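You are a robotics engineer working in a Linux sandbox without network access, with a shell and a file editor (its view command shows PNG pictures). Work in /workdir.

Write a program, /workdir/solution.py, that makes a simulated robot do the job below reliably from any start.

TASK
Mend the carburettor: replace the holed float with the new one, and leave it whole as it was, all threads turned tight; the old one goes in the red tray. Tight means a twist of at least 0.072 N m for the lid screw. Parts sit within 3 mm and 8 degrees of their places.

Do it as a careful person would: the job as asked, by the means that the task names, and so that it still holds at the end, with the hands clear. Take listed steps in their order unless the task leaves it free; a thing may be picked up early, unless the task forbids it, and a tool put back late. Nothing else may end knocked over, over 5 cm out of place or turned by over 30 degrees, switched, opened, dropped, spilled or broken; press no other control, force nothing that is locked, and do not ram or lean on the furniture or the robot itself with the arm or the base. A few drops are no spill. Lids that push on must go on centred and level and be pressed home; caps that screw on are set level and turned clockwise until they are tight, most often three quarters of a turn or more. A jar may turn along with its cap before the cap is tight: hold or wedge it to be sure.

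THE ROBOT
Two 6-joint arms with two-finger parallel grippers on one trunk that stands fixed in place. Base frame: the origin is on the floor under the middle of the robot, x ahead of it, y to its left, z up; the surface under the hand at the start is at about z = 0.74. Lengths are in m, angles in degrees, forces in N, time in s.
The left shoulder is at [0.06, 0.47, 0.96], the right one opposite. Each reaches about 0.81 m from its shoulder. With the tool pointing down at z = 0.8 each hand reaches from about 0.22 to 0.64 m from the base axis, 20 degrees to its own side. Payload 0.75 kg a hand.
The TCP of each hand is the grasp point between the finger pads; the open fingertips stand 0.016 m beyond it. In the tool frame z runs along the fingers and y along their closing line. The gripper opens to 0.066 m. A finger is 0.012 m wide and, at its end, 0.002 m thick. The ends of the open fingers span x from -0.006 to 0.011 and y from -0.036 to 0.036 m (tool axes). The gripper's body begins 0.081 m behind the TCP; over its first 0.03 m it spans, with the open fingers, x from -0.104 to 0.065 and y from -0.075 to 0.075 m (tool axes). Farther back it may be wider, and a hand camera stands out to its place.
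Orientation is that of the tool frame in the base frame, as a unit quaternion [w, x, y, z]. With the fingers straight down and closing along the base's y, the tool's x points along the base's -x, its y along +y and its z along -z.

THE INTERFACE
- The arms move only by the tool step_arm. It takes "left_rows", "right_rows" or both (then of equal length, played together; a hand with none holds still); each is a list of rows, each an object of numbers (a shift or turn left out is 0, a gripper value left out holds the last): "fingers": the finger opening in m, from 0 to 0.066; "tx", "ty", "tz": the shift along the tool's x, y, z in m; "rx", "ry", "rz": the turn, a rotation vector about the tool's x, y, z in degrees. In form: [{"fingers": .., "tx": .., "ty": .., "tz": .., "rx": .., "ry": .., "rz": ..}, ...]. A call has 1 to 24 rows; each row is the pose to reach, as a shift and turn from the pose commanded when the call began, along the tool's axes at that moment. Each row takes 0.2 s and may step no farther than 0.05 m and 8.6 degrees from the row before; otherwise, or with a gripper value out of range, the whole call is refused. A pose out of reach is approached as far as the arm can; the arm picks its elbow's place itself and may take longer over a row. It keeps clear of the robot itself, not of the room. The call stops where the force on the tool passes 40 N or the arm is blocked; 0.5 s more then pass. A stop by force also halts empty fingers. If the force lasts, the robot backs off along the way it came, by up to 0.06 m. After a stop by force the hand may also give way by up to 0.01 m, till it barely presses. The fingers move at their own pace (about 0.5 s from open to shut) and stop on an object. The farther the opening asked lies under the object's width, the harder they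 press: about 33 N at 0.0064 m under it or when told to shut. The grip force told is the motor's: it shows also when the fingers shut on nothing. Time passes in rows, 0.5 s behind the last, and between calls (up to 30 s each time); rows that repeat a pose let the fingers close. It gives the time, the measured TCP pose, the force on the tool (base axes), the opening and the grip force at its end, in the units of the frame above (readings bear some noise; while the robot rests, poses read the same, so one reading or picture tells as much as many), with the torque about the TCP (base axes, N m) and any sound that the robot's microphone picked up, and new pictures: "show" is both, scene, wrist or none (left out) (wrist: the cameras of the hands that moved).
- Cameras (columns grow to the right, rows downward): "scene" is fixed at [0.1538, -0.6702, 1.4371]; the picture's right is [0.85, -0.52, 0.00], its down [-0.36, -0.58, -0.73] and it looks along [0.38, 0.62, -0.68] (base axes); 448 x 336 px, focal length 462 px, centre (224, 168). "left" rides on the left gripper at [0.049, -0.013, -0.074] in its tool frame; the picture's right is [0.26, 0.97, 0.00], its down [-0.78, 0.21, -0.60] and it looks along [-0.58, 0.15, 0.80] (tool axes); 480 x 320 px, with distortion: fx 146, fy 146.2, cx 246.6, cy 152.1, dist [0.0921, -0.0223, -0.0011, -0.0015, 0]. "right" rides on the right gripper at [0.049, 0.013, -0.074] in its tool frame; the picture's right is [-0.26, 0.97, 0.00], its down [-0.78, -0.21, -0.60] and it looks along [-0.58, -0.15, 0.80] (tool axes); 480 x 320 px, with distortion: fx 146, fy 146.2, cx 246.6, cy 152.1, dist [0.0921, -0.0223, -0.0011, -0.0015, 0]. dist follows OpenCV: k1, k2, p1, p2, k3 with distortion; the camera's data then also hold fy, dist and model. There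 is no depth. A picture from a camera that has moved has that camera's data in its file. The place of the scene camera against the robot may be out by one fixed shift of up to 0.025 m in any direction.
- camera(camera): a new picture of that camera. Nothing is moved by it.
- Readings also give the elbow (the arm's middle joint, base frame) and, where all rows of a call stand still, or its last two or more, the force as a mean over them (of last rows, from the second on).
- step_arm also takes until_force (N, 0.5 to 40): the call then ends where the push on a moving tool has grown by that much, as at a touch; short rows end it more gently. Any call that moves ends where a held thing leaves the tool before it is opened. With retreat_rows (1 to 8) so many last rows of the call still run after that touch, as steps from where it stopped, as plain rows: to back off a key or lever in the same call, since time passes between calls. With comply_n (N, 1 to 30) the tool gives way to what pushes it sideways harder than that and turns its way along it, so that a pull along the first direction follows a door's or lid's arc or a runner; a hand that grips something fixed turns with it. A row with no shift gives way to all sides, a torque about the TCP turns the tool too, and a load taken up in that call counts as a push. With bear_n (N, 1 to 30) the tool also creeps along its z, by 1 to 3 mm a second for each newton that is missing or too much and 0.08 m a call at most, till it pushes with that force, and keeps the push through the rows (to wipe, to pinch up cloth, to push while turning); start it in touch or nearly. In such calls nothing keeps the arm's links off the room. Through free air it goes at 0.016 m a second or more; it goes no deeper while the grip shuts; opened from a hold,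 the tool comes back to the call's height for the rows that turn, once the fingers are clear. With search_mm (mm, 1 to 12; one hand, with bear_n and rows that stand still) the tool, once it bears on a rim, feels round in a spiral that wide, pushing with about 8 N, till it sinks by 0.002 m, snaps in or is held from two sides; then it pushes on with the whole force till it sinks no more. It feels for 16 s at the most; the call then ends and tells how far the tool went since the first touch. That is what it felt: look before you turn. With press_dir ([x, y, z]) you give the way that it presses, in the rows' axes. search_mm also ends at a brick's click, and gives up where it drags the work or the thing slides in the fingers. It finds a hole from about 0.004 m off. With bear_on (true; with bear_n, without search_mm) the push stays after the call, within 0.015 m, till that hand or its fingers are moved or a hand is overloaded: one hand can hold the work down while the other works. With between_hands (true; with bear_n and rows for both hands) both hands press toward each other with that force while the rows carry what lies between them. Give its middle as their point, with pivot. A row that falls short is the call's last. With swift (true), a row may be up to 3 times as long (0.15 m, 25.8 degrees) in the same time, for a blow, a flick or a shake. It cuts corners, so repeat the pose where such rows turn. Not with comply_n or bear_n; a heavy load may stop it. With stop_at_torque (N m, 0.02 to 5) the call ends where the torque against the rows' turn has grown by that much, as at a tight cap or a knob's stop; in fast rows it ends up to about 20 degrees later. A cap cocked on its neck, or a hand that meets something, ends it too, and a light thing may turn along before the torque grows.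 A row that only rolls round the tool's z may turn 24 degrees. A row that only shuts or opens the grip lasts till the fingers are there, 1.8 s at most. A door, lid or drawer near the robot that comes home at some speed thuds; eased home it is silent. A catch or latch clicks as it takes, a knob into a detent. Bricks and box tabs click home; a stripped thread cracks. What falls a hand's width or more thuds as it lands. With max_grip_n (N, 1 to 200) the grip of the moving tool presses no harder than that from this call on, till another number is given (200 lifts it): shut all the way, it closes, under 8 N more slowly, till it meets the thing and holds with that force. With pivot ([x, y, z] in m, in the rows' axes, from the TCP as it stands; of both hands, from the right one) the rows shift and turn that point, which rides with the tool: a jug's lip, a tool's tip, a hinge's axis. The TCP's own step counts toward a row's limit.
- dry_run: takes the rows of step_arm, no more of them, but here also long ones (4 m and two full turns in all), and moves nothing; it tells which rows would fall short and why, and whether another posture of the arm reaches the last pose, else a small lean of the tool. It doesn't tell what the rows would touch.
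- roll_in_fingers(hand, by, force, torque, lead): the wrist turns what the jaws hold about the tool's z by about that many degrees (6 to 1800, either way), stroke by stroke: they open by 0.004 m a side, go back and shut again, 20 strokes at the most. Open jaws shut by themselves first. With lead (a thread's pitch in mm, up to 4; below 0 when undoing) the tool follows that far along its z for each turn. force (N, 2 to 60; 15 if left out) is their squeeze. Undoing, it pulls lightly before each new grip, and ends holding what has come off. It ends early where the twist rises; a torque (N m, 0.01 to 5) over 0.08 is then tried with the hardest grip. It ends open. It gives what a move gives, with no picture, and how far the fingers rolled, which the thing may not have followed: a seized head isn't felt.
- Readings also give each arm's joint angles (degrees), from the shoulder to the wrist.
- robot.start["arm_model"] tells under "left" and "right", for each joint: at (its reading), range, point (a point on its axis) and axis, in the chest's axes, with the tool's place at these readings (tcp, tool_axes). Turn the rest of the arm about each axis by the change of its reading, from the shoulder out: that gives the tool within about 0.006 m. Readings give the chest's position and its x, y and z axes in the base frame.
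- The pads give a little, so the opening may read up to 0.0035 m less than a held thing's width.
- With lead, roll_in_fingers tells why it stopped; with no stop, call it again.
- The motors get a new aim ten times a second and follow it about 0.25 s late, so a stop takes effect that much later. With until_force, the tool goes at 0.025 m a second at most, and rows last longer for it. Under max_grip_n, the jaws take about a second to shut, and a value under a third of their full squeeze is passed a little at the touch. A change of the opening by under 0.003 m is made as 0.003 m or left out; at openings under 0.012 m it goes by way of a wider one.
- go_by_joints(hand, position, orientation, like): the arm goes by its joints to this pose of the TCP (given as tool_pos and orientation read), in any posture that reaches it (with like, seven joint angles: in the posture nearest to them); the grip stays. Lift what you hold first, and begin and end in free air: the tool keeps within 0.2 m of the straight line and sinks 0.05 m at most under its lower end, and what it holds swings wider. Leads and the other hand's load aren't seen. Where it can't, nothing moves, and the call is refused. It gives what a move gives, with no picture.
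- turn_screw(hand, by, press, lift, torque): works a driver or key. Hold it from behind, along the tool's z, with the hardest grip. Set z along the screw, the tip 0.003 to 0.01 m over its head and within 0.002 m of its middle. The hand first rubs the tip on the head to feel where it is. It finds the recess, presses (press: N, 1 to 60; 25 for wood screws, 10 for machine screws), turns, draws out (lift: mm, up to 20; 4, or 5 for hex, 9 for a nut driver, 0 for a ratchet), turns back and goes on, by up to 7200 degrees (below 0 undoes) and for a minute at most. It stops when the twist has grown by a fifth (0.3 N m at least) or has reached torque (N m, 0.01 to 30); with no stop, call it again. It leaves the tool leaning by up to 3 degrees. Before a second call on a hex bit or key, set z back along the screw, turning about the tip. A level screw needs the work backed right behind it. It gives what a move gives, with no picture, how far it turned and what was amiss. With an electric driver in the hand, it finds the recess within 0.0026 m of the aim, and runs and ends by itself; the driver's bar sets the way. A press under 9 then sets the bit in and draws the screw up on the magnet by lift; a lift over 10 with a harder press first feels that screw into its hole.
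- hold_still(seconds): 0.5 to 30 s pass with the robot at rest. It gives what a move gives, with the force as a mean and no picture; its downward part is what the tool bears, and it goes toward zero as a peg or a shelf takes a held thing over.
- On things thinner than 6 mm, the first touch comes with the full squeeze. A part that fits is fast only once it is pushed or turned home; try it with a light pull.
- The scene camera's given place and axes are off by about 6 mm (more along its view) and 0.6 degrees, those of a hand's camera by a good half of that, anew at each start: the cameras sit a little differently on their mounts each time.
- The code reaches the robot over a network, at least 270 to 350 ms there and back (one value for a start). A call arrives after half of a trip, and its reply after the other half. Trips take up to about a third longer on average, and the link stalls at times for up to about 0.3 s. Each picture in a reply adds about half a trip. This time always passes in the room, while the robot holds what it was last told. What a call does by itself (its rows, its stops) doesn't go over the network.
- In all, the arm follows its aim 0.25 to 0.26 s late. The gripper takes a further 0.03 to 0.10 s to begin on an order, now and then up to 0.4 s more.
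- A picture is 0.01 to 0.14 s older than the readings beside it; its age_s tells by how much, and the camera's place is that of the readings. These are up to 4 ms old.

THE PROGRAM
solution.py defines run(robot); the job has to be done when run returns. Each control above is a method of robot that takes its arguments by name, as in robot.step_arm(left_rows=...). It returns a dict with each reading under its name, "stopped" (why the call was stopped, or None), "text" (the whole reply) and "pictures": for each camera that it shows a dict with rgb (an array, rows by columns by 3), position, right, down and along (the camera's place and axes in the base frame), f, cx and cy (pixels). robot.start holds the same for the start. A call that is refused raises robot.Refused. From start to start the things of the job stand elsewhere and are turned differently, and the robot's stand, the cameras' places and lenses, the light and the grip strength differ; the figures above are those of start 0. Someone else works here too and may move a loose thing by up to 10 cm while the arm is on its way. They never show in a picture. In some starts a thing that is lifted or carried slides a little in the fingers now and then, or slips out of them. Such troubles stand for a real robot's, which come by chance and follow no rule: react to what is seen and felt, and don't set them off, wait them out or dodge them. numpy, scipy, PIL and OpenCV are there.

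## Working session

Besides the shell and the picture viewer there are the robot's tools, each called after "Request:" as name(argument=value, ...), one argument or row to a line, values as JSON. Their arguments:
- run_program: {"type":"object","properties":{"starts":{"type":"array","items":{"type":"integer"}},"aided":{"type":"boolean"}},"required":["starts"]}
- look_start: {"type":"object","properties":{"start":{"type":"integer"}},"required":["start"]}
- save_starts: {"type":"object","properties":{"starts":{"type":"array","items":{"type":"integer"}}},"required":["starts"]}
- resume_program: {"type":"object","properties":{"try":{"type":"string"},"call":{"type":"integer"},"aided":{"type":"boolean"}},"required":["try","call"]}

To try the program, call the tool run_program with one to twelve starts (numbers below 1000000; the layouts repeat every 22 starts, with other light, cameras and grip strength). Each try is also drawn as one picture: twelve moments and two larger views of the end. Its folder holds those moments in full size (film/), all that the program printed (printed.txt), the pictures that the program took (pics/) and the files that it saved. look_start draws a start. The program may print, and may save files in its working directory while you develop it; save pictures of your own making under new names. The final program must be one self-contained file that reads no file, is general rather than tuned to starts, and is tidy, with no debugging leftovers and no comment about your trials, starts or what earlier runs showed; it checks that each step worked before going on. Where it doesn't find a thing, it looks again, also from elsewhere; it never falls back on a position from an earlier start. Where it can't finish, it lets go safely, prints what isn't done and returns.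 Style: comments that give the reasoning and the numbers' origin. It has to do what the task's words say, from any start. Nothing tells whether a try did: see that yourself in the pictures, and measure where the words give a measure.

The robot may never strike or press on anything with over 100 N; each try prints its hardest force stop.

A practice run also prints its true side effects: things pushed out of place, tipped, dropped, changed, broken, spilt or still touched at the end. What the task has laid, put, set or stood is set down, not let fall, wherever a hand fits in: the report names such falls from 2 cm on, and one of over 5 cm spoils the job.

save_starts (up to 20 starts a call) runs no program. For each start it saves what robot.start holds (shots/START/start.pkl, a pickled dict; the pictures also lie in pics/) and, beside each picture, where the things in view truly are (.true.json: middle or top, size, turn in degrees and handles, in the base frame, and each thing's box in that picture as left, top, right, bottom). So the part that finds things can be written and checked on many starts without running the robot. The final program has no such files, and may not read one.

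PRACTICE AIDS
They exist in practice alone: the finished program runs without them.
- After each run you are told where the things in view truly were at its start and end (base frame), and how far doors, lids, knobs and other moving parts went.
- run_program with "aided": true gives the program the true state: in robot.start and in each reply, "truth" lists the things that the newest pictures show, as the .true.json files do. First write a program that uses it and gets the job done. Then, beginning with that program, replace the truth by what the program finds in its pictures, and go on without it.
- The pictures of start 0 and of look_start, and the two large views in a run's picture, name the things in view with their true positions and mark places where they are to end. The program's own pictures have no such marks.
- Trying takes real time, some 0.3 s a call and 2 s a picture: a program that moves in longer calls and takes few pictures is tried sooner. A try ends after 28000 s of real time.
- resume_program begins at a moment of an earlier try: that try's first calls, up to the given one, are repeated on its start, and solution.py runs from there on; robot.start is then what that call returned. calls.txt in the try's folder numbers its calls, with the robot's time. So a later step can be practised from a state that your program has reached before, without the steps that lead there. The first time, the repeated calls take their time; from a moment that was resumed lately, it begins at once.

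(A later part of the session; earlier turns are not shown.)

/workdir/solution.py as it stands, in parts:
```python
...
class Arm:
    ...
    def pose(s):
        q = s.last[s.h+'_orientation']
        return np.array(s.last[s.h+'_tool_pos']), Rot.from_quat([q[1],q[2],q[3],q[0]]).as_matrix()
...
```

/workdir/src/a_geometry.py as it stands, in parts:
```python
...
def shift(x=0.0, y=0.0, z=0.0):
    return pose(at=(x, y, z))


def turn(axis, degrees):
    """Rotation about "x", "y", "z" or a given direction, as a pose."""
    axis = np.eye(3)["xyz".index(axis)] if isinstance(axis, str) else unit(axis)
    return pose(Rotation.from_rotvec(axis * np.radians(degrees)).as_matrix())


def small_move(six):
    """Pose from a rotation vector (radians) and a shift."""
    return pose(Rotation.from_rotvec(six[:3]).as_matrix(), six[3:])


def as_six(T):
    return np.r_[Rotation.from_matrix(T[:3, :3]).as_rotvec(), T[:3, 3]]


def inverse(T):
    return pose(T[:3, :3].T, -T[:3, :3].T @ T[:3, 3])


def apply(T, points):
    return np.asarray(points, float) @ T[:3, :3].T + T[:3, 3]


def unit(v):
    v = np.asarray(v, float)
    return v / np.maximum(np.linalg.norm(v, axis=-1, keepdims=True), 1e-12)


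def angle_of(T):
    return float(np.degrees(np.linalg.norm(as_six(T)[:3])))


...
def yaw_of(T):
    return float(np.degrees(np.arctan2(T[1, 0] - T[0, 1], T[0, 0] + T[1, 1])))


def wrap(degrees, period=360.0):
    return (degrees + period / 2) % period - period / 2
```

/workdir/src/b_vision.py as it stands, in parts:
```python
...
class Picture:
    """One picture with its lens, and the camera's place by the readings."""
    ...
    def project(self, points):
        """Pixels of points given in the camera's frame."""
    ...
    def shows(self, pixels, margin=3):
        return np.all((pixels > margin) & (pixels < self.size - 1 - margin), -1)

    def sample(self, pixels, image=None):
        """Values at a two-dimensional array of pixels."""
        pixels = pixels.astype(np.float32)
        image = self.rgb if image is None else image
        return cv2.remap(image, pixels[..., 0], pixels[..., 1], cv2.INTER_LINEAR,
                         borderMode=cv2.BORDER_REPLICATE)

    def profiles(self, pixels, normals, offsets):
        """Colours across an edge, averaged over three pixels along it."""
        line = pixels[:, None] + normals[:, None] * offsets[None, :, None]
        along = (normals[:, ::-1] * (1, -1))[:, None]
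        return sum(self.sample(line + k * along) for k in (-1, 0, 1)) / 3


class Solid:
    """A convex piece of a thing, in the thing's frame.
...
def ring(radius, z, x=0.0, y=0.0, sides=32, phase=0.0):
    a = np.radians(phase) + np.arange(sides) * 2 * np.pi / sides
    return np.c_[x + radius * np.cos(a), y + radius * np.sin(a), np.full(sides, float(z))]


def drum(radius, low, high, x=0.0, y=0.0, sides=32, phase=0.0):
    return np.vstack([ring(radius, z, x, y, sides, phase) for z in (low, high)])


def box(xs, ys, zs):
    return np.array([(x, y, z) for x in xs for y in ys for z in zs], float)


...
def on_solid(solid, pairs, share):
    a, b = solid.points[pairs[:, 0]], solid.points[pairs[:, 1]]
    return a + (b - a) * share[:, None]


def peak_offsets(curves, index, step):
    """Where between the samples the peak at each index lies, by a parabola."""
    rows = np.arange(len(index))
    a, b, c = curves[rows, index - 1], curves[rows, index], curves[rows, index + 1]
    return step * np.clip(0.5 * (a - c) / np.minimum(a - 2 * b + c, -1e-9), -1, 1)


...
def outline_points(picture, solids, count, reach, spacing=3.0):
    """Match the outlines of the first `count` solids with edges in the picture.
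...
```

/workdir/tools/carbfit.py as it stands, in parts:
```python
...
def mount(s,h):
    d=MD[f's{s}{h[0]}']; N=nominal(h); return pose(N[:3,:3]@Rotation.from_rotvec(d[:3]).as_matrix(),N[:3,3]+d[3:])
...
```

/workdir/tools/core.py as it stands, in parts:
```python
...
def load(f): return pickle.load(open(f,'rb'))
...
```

```bash
cd /workdir; cat >> src/b_vision.py <<'E'


class Fit:
    """Outcome of laying a model on a picture."""

    def __init__(self, values, information, pull, matched, seen):
        self.values = values            # the fitted unknowns
        self.information = information  # what the edges alone tell of them ...
        self.pull = pull                # ... as normal equations about `values`
        self.matched = matched          # outline samples with an edge within a pixel
        self.seen = seen                # outline samples in sight
        self.share = matched / max(seen, 1)


def robust_steps(misses, values, prior, scale, steps=4):
    """Gauss-Newton steps on pixel misses, with Cauchy weights against wrong matches."""
    for _ in range(steps):
        miss = misses(values)
        slopes = np.array([(misses(values + 1e-6 * e) - miss) / 1e-6 for e in np.eye(len(values))]).T
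        # Neighbouring samples err alike, so about four of them count as one.
        weighted = slopes.T / (4 * (scale ** 2 + miss ** 2))
        information, pull = weighted @ slopes, -weighted @ miss
        step = np.linalg.solve(information + prior, pull - prior @ values)
        values = values + step
    return values, information, pull - information @ step


def fit_model(picture, solids, place, spread, others=(), reaches=(4, 3, 2), start=None):
    """Fit the unknowns of place(unknowns), the pose of `solids` in the camera's frame.

    The unknowns are expected about zero with covariance (or deviations) `spread`.
    `others` are solids with known poses that hide the model or stand behind it.
    """
    spread = np.asarray(spread, float)
    prior = np.linalg.inv(spread if spread.ndim == 2 else np.diag(spread ** 2))
    values = np.zeros(len(prior)) if start is None else np.asarray(start, float)
    for reach in reaches:
        scene = [(solid, place(values)) for solid in solids] + list(others)
        owner, pairs, share, edges, normals, found = outline_points(picture, scene, len(solids), reach)
        if found.sum() < 5:
            return Fit(values, np.zeros_like(prior), np.zeros_like(values), 0, len(found))
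        points = np.zeros((len(owner), 3))
        for k in set(owner):
            points[owner == k] = on_solid(solids[k], pairs[owner == k], share[owner == k])

        def misses(v):
            return ((picture.project(apply(place(v), points)) - edges) * normals).sum(1)[found]

        values, information, pull = robust_steps(misses, values, prior, max(0.4, reach / 5))
    return Fit(values, information, pull, int((np.abs(misses(values)) < 1).sum()), len(found))
E
cat > src/c_models.py <<'E'


# -------------------------------------------------------------------- models
# Sizes in mm, measured by fitting these shapes to close pictures from many sides.
# The work frame has its origin on the bench under the middle of the float
# chamber, x toward the brass cap, y along the lid's two screws and z up.

RIM = 64.0         # top of the chamber's flange, where the lid lies
LID_TOP = 5.0      # above the rim: the face under the screw heads
BOSS_TOP = 25.0    # above the rim: the boss that the lid is lifted by
SCREW_Y = 31.0     # the screws stand this far to either side
HEAD_HEIGHT = 4.0


def diamond(radius, ear, low, high):
    return np.vstack([drum(radius, low, high)] + [drum(ear, low, high, 0, y, 16) for y in (-SCREW_Y, SCREW_Y)])


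def pipe(*stations):
    """Part of the air passage, along y, from (radius, y) stations."""
    return np.vstack([ring(r, y, 52, 46, 16)[:, [0, 2, 1]] for r, y in stations])


BODY = [
    Solid(box((-36, 81), (-51.9, 61.2), (0, 4.7)), "blue"),
    *[Solid(drum(5.9, 4.7, 8.8, x, y, 12), "grey") for x in (-25.5, 15.6) for y in (-41.5, 51)],
    Solid(box((32.8, 71.8), (42.5, 51.4), (4.7, 64)), "blue"),
    Solid(drum(15, 4.7, 26), "blue", outline=False),
    Solid(drum(23.2, 25.4, 53), "grey"),
    Solid(diamond(23.5, 6.7, 53, RIM), "grey"),
    Solid(drum(14.8, 80.1, 86.8, 52.1, -0.3), "brass"),
    Solid(drum(2.8, 86, 99, 52, 0, 8), "brass", outline=False),
    Solid(drum(12.5, 45, 81, 52, 0, 16), "grey", outline=False),
    Solid(pipe((15.5, 42), (15.5, -25))),
    Solid(pipe((15.5, -22), (21, -44))),
    Solid(box((15, 45), (-9, 9), (30, 52))),
]

# The lid's frame lies in its under face.
LID = [
    Solid(diamond(23.5, 7, 0, LID_TOP), "grey"),
    Solid(drum(11.5, LID_TOP, BOSS_TOP), "grey"),
    Solid(drum(3.5, BOSS_TOP, 36, sides=16), "brass", outline=False),
]
SEAT = shift(z=RIM * MM)


def screw_head(side, lift=0.0):
    """A screw's head in the lid's frame."""
    low, y = LID_TOP + lift, side * SCREW_Y
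    return Solid(np.vstack([drum(4.2, low, low + 2.8, 0, y, 16), ring(3, low + 5, 0, y, 16)]), "brass")


def moved(solids, T):
    return [Solid(apply(T, s.points) / MM, s.colour, s.outline) for s in solids]


# A finger in the tool's frame, with its pad in the plane y = 0.
TIP = 16 * MM  # the fingertips stand this far beyond the TCP
FINGER_EDGES = MM * np.array([
    [(7.9, 3.2, 13.1), (14.1, 13.0, -11.0)],    # along its back
    [(6.5, 0.2, 16.0), (0.9, 0.1, 15.8)],       # across its tip
    [(-1.9, 0.2, 13.8), (-16.0, 4.1, -26.0)],   # along its pad, far from the camera
])
FINGER_HULLS = [
    np.vstack([box((-2, 9.5), (-1, 3), (17,)), box((-16, 17), (2, 18), (-20,))]),
    np.vstack([box((-16, 17), (2, 18), (-20,)), box((-24, 26), (5, 45), (-42,)), box((25,), (4, 45), (-25,))]),
    box((-30, 26), (4, 45), (-42, -80)),
]
FINGERS = {side: [Solid(hull * (1, side, 1)) for hull in FINGER_HULLS] for side in (-1, 1)}


def finger_outline(picture, mount, opening):
    """Points along the fingers' straight edges (tool frame), with their outward normals in the picture."""
    points, normals = [], []
    to_camera = inverse(mount)
    for side in (-1, 1):
        for (a, b), count, outward in zip(FINGER_EDGES, (14, 4, 20), (-side, -side, side)):
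            line = (np.linspace(a, b, count) + (0, opening / 2, 0)) * (1, side, 1)
            along = unit(np.gradient(picture.project(apply(to_camera, line)), axis=0))
            points.append(line)
            normals.append(along[:, ::-1] * (-1, 1) * (side if count == 4 else outward))
    return np.vstack(points), np.vstack(normals)


def fit_mount(nominal, shots):
    """Find the camera's true place on the hand from (picture, opening) shots of the fingers.

    The fingers are darker than nearly everything behind them. Returns the mount
    and the share of their outline that was matched.
    """
    def mount_of(values):
        return shift(*values[3:]) @ nominal @ small_move(np.r_[values[:3], 0, 0, 0])

    # A mount is off by up to about 10 mm, too far to match edges at once: try a grid first.
    steps = np.arange(-12, 12.1, 1.5) * MM
    grid = np.stack(np.meshgrid(steps, steps, steps), -1).reshape(-1, 3)
    score = -(grid ** 2).sum(1) / (12 * MM) ** 2
    for picture, opening in shots:
        points, normals = finger_outline(picture, nominal, opening)
        pixels = picture.project(apply(inverse(nominal), points[None] - grid[:, None]))
        light = cv2.GaussianBlur(np.log(picture.rgb.mean(2) + 15), (0, 0), 1.0)
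        rise = picture.sample(pixels + 2 * normals, light) - picture.sample(pixels - 2 * normals, light)
        score += np.clip(rise, -0.1, 0.4).sum(1)
    values = np.r_[0, 0, 0, grid[np.argmax(score)]]

    prior = np.diag(1 / np.array([np.radians(0.3)] * 3 + [4 * MM] * 3) ** 2)
    for reach in (4, 3, 2, 2):
        matches = []
        for picture, opening in shots:
            points, normals = finger_outline(picture, mount_of(values), opening)
            pixels = picture.project(apply(inverse(mount_of(values)), points))
            offsets = np.arange(-reach - 1.5, reach + 1.51, 0.5)
            light = picture.profiles(pixels, normals, offsets).mean(2)
            rise = light[:, 4:] - light[:, :-4]
            index = np.argmax(rise[:, 1:-1], 1) + 1
            edges = pixels + normals * (offsets[index + 2] + peak_offsets(rise, index, 0.5))[:, None]
            found = picture.shows(pixels) & (rise.max(1) > 6)
            matches.append((picture, points[found], edges[found], normals[found]))

        def misses(v):
            to_camera = inverse(mount_of(v))
            return np.concatenate([((picture.project(apply(to_camera, points)) - edges) * normals).sum(1)
                                   for picture, points, edges, normals in matches])

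        values, _, _ = robust_steps(misses, values, prior, reach / 8)
    return mount_of(values), (np.abs(misses(values)) < 0.7).sum() / (len(shots) * len(points))
E
cat > src/d_arm.py <<'E'


# ----------------------------------------------------------------------- arms

DOWN = pose(np.diag([-1.0, 1.0, -1.0]))  # fingers down, closing along y, camera on the robot's side
OPEN = 0.066
BENCH_HEIGHT = 0.74


class Failure(Exception):
    """A step of the job that could not be done."""


class Arm:
    """One arm: its kinematics, what its readings are off by, and its joints' friction.

    All poses given to it and by it are true poses of the tool in the work frame.
    """

    JOINTS = [0, 1, 3, 4, 5, 6]  # the third of the seven listed joints is fixed
    # A joint stays put until its aim leads it by this many degrees (seen in 1 mm steps to and fro).
    DEAD_BAND = np.array([0.33, 0.68, 0.52, 0.10, 0.12, 0.05])
    # What the readings are off by: six joint offsets (degrees), a shift, and a
    # small turn and shift of the tool that holds only nearby.
    NEARBY = np.array([np.radians(0.2)] * 3 + [0.5 * MM] * 3)
    DOUBT = np.r_[1.0, 1.0, 1.0, 2.5, 2.5, 2.5, [12 * MM] * 3, NEARBY]

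    def __init__(self, robot, hand):
        self.robot, self.hand = robot, hand
        model = robot.start["arm_model"][hand]
        chest = pose(np.array(robot.start["chest axes"], float).T, robot.start["chest position"])
        self.axes = unit(np.array(model["axis"])[self.JOINTS] @ chest[:3, :3].T)
        self.pivots = apply(chest, np.array(model["point"])[self.JOINTS])
        self.zero = np.array(model["at"])[self.JOINTS]
        self.limits = np.array(model["range"])[self.JOINTS]
        u, _, vt = np.linalg.svd(np.array(model["tool_axes"]).T)
        self.rest = chest @ pose(u @ vt, model["tcp"])
        self.origin = np.array([0.0, 0.0, BENCH_HEIGHT])  # of the work frame, in the base frame
        self.error = np.zeros(15)
        self.doubt = np.diag(self.DOUBT ** 2)
        self.lead = np.zeros(6)  # of each joint's aim over the joint
        self.read = None
        self.take(robot.start)
        self.mount = inverse(self.read) @ Picture(robot.start["pictures"][hand]).read
        self.nominal_mount = self.mount

    # -- kinematics

    def forward(self, joints):
        """Tool pose in the base frame, and its turn and shift (tool axes) per degree of each joint."""
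        turns = Rotation.from_rotvec(self.axes * np.radians(joints - self.zero)[:, None]).as_matrix()
        T, axes, pivots = np.eye(4), [], []
        for rot, axis, pivot in zip(turns, self.axes, self.pivots):
            axes.append(T[:3, :3] @ axis)
            pivots.append(apply(T, pivot))
            T = T @ pose(rot, pivot - rot @ pivot)
        T = T @ self.rest
        slopes = np.c_[axes @ T[:3, :3], np.cross(axes, T[:3, 3] - pivots) @ T[:3, :3]]
        return T, np.radians(slopes.T)

    def solve(self, T, joints):
        """Joints for a tool pose in the base frame, from a guess; None if there are none."""
        weight = np.array([0.2] * 3 + [1.0] * 3)
        for _ in range(40):
            here, slopes = self.forward(joints)
            miss, slopes = as_six(inverse(here) @ T) * weight, slopes * weight[:, None]
            if np.linalg.norm(miss) < 2e-5:
                return joints
            step = np.linalg.solve(slopes.T @ slopes + 1e-9 * np.eye(6), slopes.T @ miss)
            joints = joints + step * min(1.0, 20 / np.abs(step).max())
            joints[2] = max(joints[2], self.limits[2, 0])  # the elbow stays bent upward
        return None

    def posture(self, target):
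        """Joints for a target, or None unless they are well within their ranges."""
        goal = shift(*(self.origin - self.error[6:9])) @ target
        bearing = goal[:2, 3] - self.pivots[0, :2]
        waist = np.degrees(np.arctan2(bearing[1], bearing[0]))
        roll = wrap(waist - yaw_of(target @ DOWN))
        sense = np.sign(self.axes[0, 2])  # the left arm counts these two joints the other way round
        joints = self.solve(goal, np.array([sense * waist, 40, 60, 0, 80, sense * roll]))
        if joints is None:
            return None
        joints = joints - self.error[:6]
        # A nearly straight elbow can hardly be steered, and the robot stops it at about 12 degrees.
        low, high = self.limits[:, 0] + (3, 3, 16, 3, 3, 4), self.limits[:, 1] - (3, 3, 3, 3, 3, 4)
        return joints if np.all((joints > low) & (joints < high)) else None

    # -- readings

    def take(self, reply):
        before = self.read
        w, x, y, z = reply[self.hand + "_orientation"]
        self.read = pose(Rotation.from_quat([x, y, z, w]).as_matrix(), reply[self.hand + "_tool_pos"])
        self.joints = np.array(reply[self.hand + "_joint angles"], float)[self.JOINTS]
        self.opening = reply[self.hand + "_gripper_width"]
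        self.grip = reply[self.hand + "_grasp_force"]
        self.force = np.array(reply.get(self.hand + "_mean force", reply[self.hand + "_ft_force"]), float)
        self.reply = reply
        if before is not None:
            # The part of the error that holds only nearby fades over some 6 cm or 60 degrees.
            way = inverse(before) @ self.read
            kept = np.exp(-np.linalg.norm(way[:3, 3]) / 0.06 - angle_of(way) / 60 - 0.05)
            fade = np.r_[np.ones(9), np.full(6, kept)]
            self.error = self.error * fade
            self.doubt = self.doubt * np.outer(fade, fade) + np.diag((1 - fade ** 2) * self.DOUBT ** 2)

    def tool(self, error=None):
        """Where the tool truly is."""
        error = self.error if error is None else error
        bend = self.forward(self.joints + error[:6])[0] @ inverse(self.forward(self.joints)[0])
        return shift(*(error[6:9] - self.origin)) @ bend @ self.read @ small_move(error[9:])

    def camera(self):
        return self.tool() @ self.mount

    def fingers(self):
        """The fingers as solids in the camera's frame."""
        return [(solid, inverse(self.mount) @ shift(y=side * self.opening / 2))
                for side, solids in FINGERS.items() for solid in solids]

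    def look(self):
        data = self.robot.camera(camera=self.hand)["pictures"][self.hand]
        return Picture(data)

    def locate(self, picture, solids, others=(), reaches=(4, 3, 2)):
        """Learn the tool's true pose from a picture of solids that stand in the work frame."""
        tool = self.tool()
        slopes = np.array([as_six(inverse(tool) @ self.tool(self.error + 1e-6 * e)) / 1e-6
                           for e in np.eye(15)]).T
        fit = fit_model(picture, solids, lambda v: inverse(tool @ small_move(v) @ self.mount),
                        slopes @ self.doubt @ slopes.T, self.fingers() + list(others), reaches)
        if fit.matched >= 25 and fit.share >= 0.6:
            self.doubt = np.linalg.inv(np.linalg.inv(self.doubt) + slopes.T @ fit.information @ slopes)
            self.error = self.error + self.doubt @ slopes.T @ (fit.pull + fit.information @ fit.values)
            fit.used = True
        else:
            fit.used = False
        return fit

    # -- moves

    def play(self, rows, **options):
        reply = self.robot.step_arm(**{self.hand + "_rows": rows}, **options)
        self.take(reply)
        return reply

    def set_fingers(self, opening, rows=3, **options):
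        return self.play([{"fingers": float(np.clip(opening, 0, OPEN))}] * rows, **options)

    def drive(self, path, leads, fingers=None, **options):
        """Play joint changes `path`, with each joint's aim led by `leads`."""
        joints, before = self.joints, self.read
        aim = inverse(self.forward(joints + self.lead)[0])
        rows = []
        for change, lead in zip(path, leads):
            six = as_six(aim @ self.forward(joints + change + lead)[0])
            row = dict(zip(("rx", "ry", "rz", "tx", "ty", "tz"), map(float, np.r_[np.degrees(six[:3]), six[3:]])))
            if fingers is not None:
                row["fingers"] = float(fingers)
            rows.append(row)
        reply = self.play(rows, **options)
        if reply["stopped"]:
            self.lead = np.array(leads[-1], float)
        else:
            gone = self.solve(self.forward(joints)[0] @ inverse(before) @ self.read, self.joints)
            gone = (self.joints if gone is None else gone) - joints
            self.lead = np.clip(path[-1] + leads[-1] - gone, -self.DEAD_BAND, self.DEAD_BAND)
        return reply

    def move(self, target, fingers=None, pace=0.025, **options):
        """Go straight to a pose, `pace` metres a row at most, with the joints' friction taken up."""
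        here = self.tool()
        way = as_six(inverse(here) @ target)
        length = max(np.linalg.norm(way[3:]) / pace, np.degrees(np.linalg.norm(way[:3])) / 6.5)
        if length > 18:
            reply = self.move(here @ small_move(way / 2), fingers, pace, **options)
            return reply if reply["stopped"] else self.move(target, fingers, pace, **options)
        # The last rows are short, or the arm would slide on past its aim.
        steps = np.r_[np.ones(int(np.ceil(length))), 0.5, 0.2]
        first = self.joints + self.error[:6]
        start, joints = self.forward(first)[0], [first]
        for share in np.cumsum(steps) / steps.sum():
            joints.append(self.solve(start @ small_move(way * share), joints[-1]))
            if joints[-1] is None:
                raise Failure(f"the {self.hand} hand cannot reach that far")
        path = np.array(joints) - first
        pushes = np.diff(path, axis=0) / (steps / steps.sum())[:, None]
        leads = self.DEAD_BAND * np.clip(pushes / 0.05, -1, 1)
        return self.drive(path, np.vstack([leads[:1], leads]), fingers, **options)

    def miss(self, target):
        """Turn and shift from the tool to a target, in the tool's axes."""
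        return as_six(inverse(self.tool()) @ target)

    def settle(self, target, within=0.4 * MM, degrees=1.0, tries=8):
        """Creep up on a nearby pose. The wrist has little friction, so it does the finest part."""
        weight = np.array([within / np.radians(degrees)] * 3 + [1.0] * 3) / within
        for _ in range(tries):
            miss = self.miss(target) * weight
            if np.linalg.norm(miss[3:]) < 1 and np.linalg.norm(miss[:3]) < 1:
                return True
            slopes = self.forward(self.joints)[1] * weight[:, None]
            options = []
            for heavy in np.ndindex(2, 2, 2):
                used = slopes * np.r_[heavy, 1, 1, 1]
                change = np.linalg.solve(used.T @ used + 0.01 * np.eye(6), used.T @ miss)
                options.append((np.sum((miss - used @ change) ** 2) + 0.2 * sum(heavy), change))
            change = min(options, key=lambda option: option[0])[1]
            lead = self.DEAD_BAND * np.clip(change / 0.02, -1, 1)
            self.drive([change * 0, change * 0.6, change], [lead] * 3)
        return False
E
cat > exp/dbg.py <<'E'


import pickle
np.set_printoptions(precision=2, suppress=True, linewidth=200)
def show(T): 
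    return f"{(T[:3,3]*1000).round(1)} rot {np.degrees(as_six(T@DOWN)[:3]).round(1)}"
def truth(r, name):
    return [t for t in r.get('truth',[]) if t['name']==name and 'centre' in t]
def keep(name, arm, pic, **more):
    pickle.dump(dict(rgb=pic.rgb.astype(np.uint8), lens=(pic.focal,pic.centre,pic.dist), read=pic.read, tool=arm.tool(), mount=arm.mount, opening=arm.opening, hand=arm.hand, **more), open(name+'.pkl','wb'))
    cv2.imwrite(name+'.png', pic.rgb[:,:,::-1].astype(np.uint8))
def state(arm): return {k:getattr(arm,k) for k in ('origin','error','doubt','lead','mount','nominal_mount','axes','pivots','zero','limits','rest')}
def at(x,y,z,yaw=0): return shift(x*MM,y*MM,z*MM)@turn('z',yaw)@DOWN
def calibrate(arm):
    shots=[]
    for w in (0.02,0.042,OPEN):
        arm.set_fingers(w,4); shots.append((arm.look(),arm.opening))
    arm.mount,q=fit_mount(arm.nominal_mount,shots)
    print('mount',(arm.mount[:3,3]-arm.nominal_mount[:3,3])*1000,q)
WHOLE=BODY+moved(LID+[screw_head(-1),screw_head(1)],SEAT)
def see(arm,name=None,solids=WHOLE,reaches=(4,3,2)):
    pic=arm.look(); t0=arm.tool(); f=arm.locate(pic,solids,reaches=reaches)
    print('see',name,f.matched,f.seen,f.used,'corr',(arm.tool()[:3,3]-t0[:3,3])*1000,round(angle_of(inverse(t0)@arm.tool()),2),'tool',show(arm.tool()))
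    if name: keep(name,arm,pic)
    return pic
def go(arm,T,within=.4*MM,**kw):
    t=arm.reply['time']; arm.move(T,**kw); m=arm.miss(T); ok=arm.settle(T,within)
    print('go',show(T),'first miss',m[3:]*1000,np.degrees(m[:3]),'final',arm.miss(T)[3:]*1000,np.degrees(arm.miss(T)[:3]),ok,round(arm.reply['time']-t,1))
def brief(r): return ' | '.join(l for l in r['text'].split('\n') if not any(k in l for k in ('chest','elbow','joint','left_' if BRIEF[0]=='right' else 'right_')))
BRIEF=['right']
def begin(robot,hand='right'):
    BRIEF[0]=hand
    arms={h:Arm(robot,h) for h in ('left','right')}
    c=np.array(truth(robot.start,'float chamber lid')[0]['centre'])
    for a in arms.values(): a.origin=np.r_[c[:2],.74]
    A=arms[hand]; B=arms['left' if hand=='right' else 'right']; sg=1 if hand=='right' else -1
    B.move(shift(*(np.array([.25,.38*sg,1.0])-B.origin))@DOWN)
    A.move(at(-60,-20*sg,170)); calibrate(A)
    A.move(at(-20,0,150)); see(A,'c0',reaches=(16,12,8,5,3,2))
    A.move(at(-20,0,135,40)); see(A,'c1')
    return A,B
E
cat > exp/e4.py <<'E'
def run(robot):
    A,B=begin(robot)
    tipz=RIM+LID_TOP+16
    A.move(at(0,-31,135,90),fingers=.03); see(A,'c2')
    T=lambda h,yaw=90: at(0,-31,tipz+h,yaw)@shift(x=-0.002)
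    go(A,T(20),fingers=.018); see(A,'c3')
    go(A,T(8)); see(A,'c4')
    go(A,T(4)); see(A,'c5')
    go(A,T(1.2)); see(A,'c6')
    print(brief(A.set_fingers(0,5))); see(A,'c7')
    for k in range(3):
        r=robot.roll_in_fingers(hand='right',by=-90,force=40,lead=-0.7); A.take(r); print(brief(r)); see(A,f'd{k}')
    pickle.dump(state(A),open('state.pkl','wb'))
E
cat src/*.py exp/dbg.py exp/e4.py > solution.py
cat > tools/tmount.py <<'E'
from core import *
import time
MD=load('/workdir/tools/fing1.pkl')[1]
class R: pass
for s,h in ((1,'right'),(2,'left'),(6,'right'),(12,'right')):
    r=R(); r.start=load(f'/workdir/shots/{s}/start.pkl'); a=Arm(r,h); t=time.time()
    sh=[(Picture(load(f'/workdir/runs/004_start{s}/fing{w}.pkl')['pic']),w/1000) for w in (20,35,66)]
    m,q=fit_mount(a.nominal_mount,sh); print(s,m[:3,3]*1000,np.degrees(as_six(inverse(a.nominal_mount)@m)[:3]),q,MD[f's{s}{h[0]}'][3:]*1000+[48.6,12.5*(1 if h=='right' else -1),-74.1],time.time()-t)
    print(a.joints,a.posture(a.tool()))
E
cd tools; python3 tmount.py
```

```text
1 [ 47.208  12.127 -73.734] [-0.398  0.244 -0.039] 0.7807017543859649 [ 46.78   11.751 -72.834] 0.14101505279541016
[41.2  9.8 81.3  0.1 90.3 40.9] [41.212  9.707 81.408  0.102 90.212 40.839]
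2 [ 52.812 -14.602 -79.027] [-0.437  0.061 -0.127] 0.8508771929824561 [ 52.491 -14.362 -78.853] 0.09941744804382324
[39.   1.4 86.2  0.  93.8 38.9] [38.924  1.323 86.256  0.054 93.765 38.881]
6 [ 50.79   11.89  -84.157] [-0.436  0.052  0.173] 0.8289473684210527 [ 50.376  11.895 -84.011] 0.0976707935333252
[28.2  0.4 91.7  0.  89.3 28. ] [28.138  0.356 91.717  0.06  89.251 27.977]
12 [ 46.278  10.613 -77.025] [-0.476 -0.065 -0.124] 0.8245614035087719 [ 46.062  10.637 -76.302] 0.10217881202697754
[50.3  7.7 80.7  0.1 92.8 50. ] [50.33   7.791 80.64  -0.005 92.907 49.939]
```

```bash
cd /workdir && ls && wc -l src/*.py exp/*.py tools/*.py && cat src/a_geometry.py src/b_vision.py
```

```text
exp
pics
runs
shots
solution.py
src
start0
tools
view
   63 src/a_geometry.py
  243 src/b_vision.py
  127 src/c_models.py
  212 src/d_arm.py
   41 exp/dbg.py
   19 exp/e1.py
   23 exp/e2.py
   30 exp/e3.py
   13 exp/e4.py
   47 exp/lib.py
   25 tools/ba0.py
   93 tools/carbfit.py
   21 tools/core.py
   26 tools/fing0.py
   74 tools/fing1.py
   13 tools/geo.py
   26 tools/jan.py
   37 tools/kcal.py
   20 tools/mont.py
    9 tools/tab.py
    9 tools/tmount.py
   18 tools/zoom.py
 1189 total
import cv2
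import numpy as np
from scipy.spatial import ConvexHull
from scipy.spatial.transform import Rotation

MM = 0.001


# ------------------------------------------------------------------ geometry

def pose(rot=np.eye(3), at=(0.0, 0.0, 0.0)):
    T = np.eye(4)
    T[:3, :3], T[:3, 3] = rot, at
    return T


def shift(x=0.0, y=0.0, z=0.0):
    return pose(at=(x, y, z))


def turn(axis, degrees):
    """Rotation about "x", "y", "z" or a given direction, as a pose."""
    axis = np.eye(3)["xyz".index(axis)] if isinstance(axis, str) else unit(axis)
    return pose(Rotation.from_rotvec(axis * np.radians(degrees)).as_matrix())


def small_move(six):
    """Pose from a rotation vector (radians) and a shift."""
    return pose(Rotation.from_rotvec(six[:3]).as_matrix(), six[3:])


def as_six(T):
    return np.r_[Rotation.from_matrix(T[:3, :3]).as_rotvec(), T[:3, 3]]


def inverse(T):
    return pose(T[:3, :3].T, -T[:3, :3].T @ T[:3, 3])


def apply(T, points):
    return np.asarray(points, float) @ T[:3, :3].T + T[:3, 3]


def unit(v):
    v = np.asarray(v, float)
    return v / np.maximum(np.linalg.norm(v, axis=-1, keepdims=True), 1e-12)


def angle_of(T):
    return float(np.degrees(np.linalg.norm(as_six(T)[:3])))


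def tilt_of(T):
    """Angle between the z axis of a pose and that of its frame, in degrees."""
    return float(np.degrees(np.arccos(np.clip(T[2, 2], -1, 1))))


def yaw_of(T):
    return float(np.degrees(np.arctan2(T[1, 0] - T[0, 1], T[0, 0] + T[1, 1])))


def wrap(degrees, period=360.0):
    return (degrees + period / 2) % period - period / 2


# ------------------------------------------------------------------ pictures

# Typical colours as (log red/green, log blue/green). Only differences between
# them are used, so brightness and a camera's colour cast drop out.
CHROMA = {
    "bench": (-0.17, -0.12), "blue": (-0.25, 0.30), "grey": (0.0, 0.03),
    "brass": (0.20, -0.85), "red": (1.00, -0.10), "wood": (0.17, -0.22),
}


def chroma(rgb):
    logs = np.log(rgb + 10.0)  # the offset keeps the grain of dark pixels small
    return np.stack([logs[..., 0] - logs[..., 1], logs[..., 2] - logs[..., 1]], -1)


class Picture:
    """One picture with its lens, and the camera's place by the readings."""

    def __init__(self, data):
        self.rgb = np.asarray(data["rgb"], np.float32)
        self.focal = np.array([data["f"], data.get("fy", data["f"])], float)
        self.centre = np.array([data["cx"], data["cy"]], float)
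        self.dist = np.array(data.get("dist", np.zeros(5)), float)
        self.size = np.array(self.rgb.shape[1::-1])
        u, _, vt = np.linalg.svd(np.stack([data["right"], data["down"], data["along"]], 1))
        self.read = pose(u @ vt, data["position"])

    def project(self, points):
        """Pixels of points given in the camera's frame."""
        depth = np.maximum(points[..., 2], 1e-4)
        x, y = points[..., 0] / depth, points[..., 1] / depth
        k1, k2, p1, p2, k3 = self.dist
        r2 = np.minimum(x * x + y * y, 4.0)  # the lens formula folds back beyond
        gain = 1 + r2 * (k1 + r2 * (k2 + r2 * k3))
        bent = [x * gain + 2 * p1 * x * y + p2 * (r2 + 2 * x * x),
                y * gain + 2 * p2 * x * y + p1 * (r2 + 2 * y * y)]
        return np.stack(bent, -1) * self.focal + self.centre

    def rays(self, pixels):
        """Directions (with z = 1) of pixels in the camera's frame."""
        pixels = np.asarray(pixels, float)
        rays = np.concatenate([(pixels - self.centre) / self.focal, np.ones(pixels.shape[:-1] + (1,))], -1)
        for _ in range(8):
            rays[..., :2] += 0.9 * (pixels - self.project(rays)) / self.focal
        return rays

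    def shows(self, pixels, margin=3):
        return np.all((pixels > margin) & (pixels < self.size - 1 - margin), -1)

    def sample(self, pixels, image=None):
        """Values at a two-dimensional array of pixels."""
        pixels = pixels.astype(np.float32)
        image = self.rgb if image is None else image
        return cv2.remap(image, pixels[..., 0], pixels[..., 1], cv2.INTER_LINEAR,
                         borderMode=cv2.BORDER_REPLICATE)

    def profiles(self, pixels, normals, offsets):
        """Colours across an edge, averaged over three pixels along it."""
        line = pixels[:, None] + normals[:, None] * offsets[None, :, None]
        along = (normals[:, ::-1] * (1, -1))[:, None]
        return sum(self.sample(line + k * along) for k in (-1, 0, 1)) / 3


class Solid:
    """A convex piece of a thing, in the thing's frame.

    Its colour is a key of CHROMA, or None where it only hides what is behind.
    """

    def __init__(self, points, colour=None, outline=True):
        self.points = np.asarray(points, float) * MM
        self.colour = colour
        self.outline = outline and colour is not None
        self.planes = np.unique(ConvexHull(self.points).equations.round(7), axis=0)

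    def depth(self, origin, rays):
        """How far along each ray the solid begins; infinite where it is missed."""
        slope = rays @ self.planes[:, :3].T
        room = -(self.planes[:, :3] @ origin + self.planes[:, 3])
        reach = room / np.where(np.abs(slope) < 1e-12, 1e-12, slope)
        enter = np.where(slope < 0, reach, 0.0).max(1)
        leave = np.where(slope >= 0, reach, np.inf).min(1)
        return np.where(enter < leave, enter, np.inf)


def ring(radius, z, x=0.0, y=0.0, sides=32, phase=0.0):
    a = np.radians(phase) + np.arange(sides) * 2 * np.pi / sides
    return np.c_[x + radius * np.cos(a), y + radius * np.sin(a), np.full(sides, float(z))]


def drum(radius, low, high, x=0.0, y=0.0, sides=32, phase=0.0):
    return np.vstack([ring(radius, z, x, y, sides, phase) for z in (low, high)])


def box(xs, ys, zs):
    return np.array([(x, y, z) for x in xs for y in ys for z in zs], float)


def first_hits(rays, solids):
    """Index of the solid that each ray meets first, or -1. Solids: (solid, pose in camera)."""
    depths = [solid.depth(inverse(T)[:3, 3], rays @ T[:3, :3]) for solid, T in solids]
    return np.where(np.isfinite(np.min(depths, 0)), np.argmin(depths, 0), -1), np.min(depths, 0)


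def silhouette(picture, solid, T, spacing):
    """Samples on the outline of a solid at pose T: corner pairs, shares between them, normals."""
    points = apply(T, solid.points)
    if points[:, 2].min() < 0.005:
        return np.zeros((0, 2), int), np.zeros(0), np.zeros((0, 2))
    flat = points[:, :2] / points[:, 2:]
    hull = ConvexHull(flat).vertices
    pairs = np.c_[hull, np.roll(hull, -1)]
    lengths = np.linalg.norm(flat[pairs[:, 1]] - flat[pairs[:, 0]], axis=1) * picture.focal[0]
    ends = np.cumsum(lengths)
    at = np.linspace(0, ends[-1], int(np.clip(ends[-1] / spacing, 12, 400)), endpoint=False) + 1e-6
    side = np.searchsorted(ends, at)
    pairs, share = pairs[side], 1 - (ends[side] - at) / lengths[side]
    a, b = points[pairs[:, 0]], points[pairs[:, 1]]
    spot = a + (b - a) * share[:, None]
    along = unit(picture.project(spot + 1e-5 * unit(b - a)) - picture.project(spot))
    return pairs, share, along[:, ::-1] * (1, -1)


def on_solid(solid, pairs, share):
    a, b = solid.points[pairs[:, 0]], solid.points[pairs[:, 1]]
    return a + (b - a) * share[:, None]


def peak_offsets(curves, index, step):
    """Where between the samples the peak at each index lies, by a parabola."""
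    rows = np.arange(len(index))
    a, b, c = curves[rows, index - 1], curves[rows, index], curves[rows, index + 1]
    return step * np.clip(0.5 * (a - c) / np.minimum(a - 2 * b + c, -1e-9), -1, 1)


def find_edges(picture, pixels, normals, contrast, reach):
    """Offsets along the normals to where the colour changes by about `contrast`.

    Chroma picks the right edge, since shadows and highlights hardly show in it.
    Blur biases chroma toward the darker side, so the exact place is then taken
    from the plain colours, which blur mixes evenly.
    """
    offsets = np.arange(-reach - 4, reach + 4.01, 0.5)
    colours = picture.profiles(pixels, normals, offsets)
    size = np.linalg.norm(contrast, axis=1)
    inner = (chroma(colours) * (contrast / size[:, None] ** 2)[:, None]).sum(2)
    inner = cv2.blur(inner, (3, 1))
    drop = np.zeros_like(inner)
    drop[:, 3:-3] = inner[:, :-6] - inner[:, 6:]
    liking = np.where(np.abs(offsets) <= reach, 1 - 0.4 * (offsets / reach) ** 2, 0)
    index = np.argmax(np.maximum(drop, 0) * liking + 1e-9 * liking, 1)
    rows = np.arange(len(index))
    found = drop[rows, index] > 0.22
    step = unit(colours[rows, index - 4] - colours[rows, index + 4])
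    mixed = (colours * step[:, None]).sum(2)
    fall = np.zeros_like(mixed)
    fall[:, 2:-2] = mixed[:, :-4] - mixed[:, 4:]
    near = np.abs(offsets[None] - offsets[index][:, None]) <= 1.01
    index = np.argmax(np.where(near, fall, -np.inf), 1)
    return offsets[index] + peak_offsets(fall, index, 0.5), found


def outline_points(picture, solids, count, reach, spacing=3.0):
    """Match the outlines of the first `count` solids with edges in the picture.

    Only stretches count that are in sight and stand against another colour.
    Returns, for each such sample, its solid, corner pair and share, the pixel
    of the matching edge, the normal there, and whether an edge was found.
    """
    parts = []
    for k, (solid, T) in enumerate(solids[:count]):
        if solid.outline:
            pairs, share, normals = silhouette(picture, solid, T, spacing)
            parts.append((np.full(len(share), k), pairs, share, normals, apply(T, on_solid(solid, pairs, share))))
    owner, pairs, share, normals, points = (np.concatenate(column) for column in zip(*parts))
    pixels = picture.project(points)
    colours = np.array([CHROMA.get(solid.colour, (np.nan, np.nan)) for solid, _ in solids] + [CHROMA["bench"]])
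    good = picture.shows(pixels, 5)
    if good.any():
        inside, _ = first_hits(picture.rays(pixels - 0.7 * normals), solids)
        deeper, _ = first_hits(picture.rays(pixels - 2.0 * normals), solids)
        outside, behind = first_hits(picture.rays(pixels + 0.7 * normals), solids)
        farther, _ = first_hits(picture.rays(pixels + 2.5 * normals), solids)
        contrast = colours[owner] - colours[outside]
        good &= (inside == owner) & (behind > points[:, 2] - 0.002) & (np.linalg.norm(contrast, axis=1) > 0.1)
        good &= np.all(colours[deeper] == colours[owner], 1) & np.all(colours[farther] == colours[outside], 1)
    owner, pairs, share, normals, pixels = (a[good] for a in (owner, pairs, share, normals, pixels))
    if not good.any():
        return owner, pairs, share, pixels, normals, np.zeros(0, bool)
    offsets, found = find_edges(picture, pixels, normals, contrast[good], reach)
    return owner, pairs, share, pixels + normals * offsets[:, None], normals, found


class Fit:
    """Outcome of laying a model on a picture."""

    def __init__(self, values, information, pull, matched, seen):
        self.values = values            # the fitted unknowns
        self.information = information  # what the edges alone tell of them ...
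        self.pull = pull                # ... as normal equations about `values`
        self.matched = matched          # outline samples with an edge within a pixel
        self.seen = seen                # outline samples in sight
        self.share = matched / max(seen, 1)


def robust_steps(misses, values, prior, scale, steps=4):
    """Gauss-Newton steps on pixel misses, with Cauchy weights against wrong matches."""
    for _ in range(steps):
        miss = misses(values)
        slopes = np.array([(misses(values + 1e-6 * e) - miss) / 1e-6 for e in np.eye(len(values))]).T
        # Neighbouring samples err alike, so about four of them count as one.
        weighted = slopes.T / (4 * (scale ** 2 + miss ** 2))
        information, pull = weighted @ slopes, -weighted @ miss
        step = np.linalg.solve(information + prior, pull - prior @ values)
        values = values + step
    return values, information, pull - information @ step


def fit_model(picture, solids, place, spread, others=(), reaches=(4, 3, 2), start=None):
    """Fit the unknowns of place(unknowns), the pose of `solids` in the camera's frame.

    The unknowns are expected about zero with covariance (or deviations) `spread`.
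    `others` are solids with known poses that hide the model or stand behind it.
    """
    spread = np.asarray(spread, float)
    prior = np.linalg.inv(spread if spread.ndim == 2 else np.diag(spread ** 2))
    values = np.zeros(len(prior)) if start is None else np.asarray(start, float)
    for reach in reaches:
        scene = [(solid, place(values)) for solid in solids] + list(others)
        owner, pairs, share, edges, normals, found = outline_points(picture, scene, len(solids), reach)
        if found.sum() < 5:
            return Fit(values, np.zeros_like(prior), np.zeros_like(values), 0, len(found))
        points = np.zeros((len(owner), 3))
        for k in set(owner):
            points[owner == k] = on_solid(solids[k], pairs[owner == k], share[owner == k])

        def misses(v):
            return ((picture.project(apply(place(v), points)) - edges) * normals).sum(1)[found]

        values, information, pull = robust_steps(misses, values, prior, max(0.4, reach / 5))
    return Fit(values, information, pull, int((np.abs(misses(values)) < 1).sum()), len(found))
```

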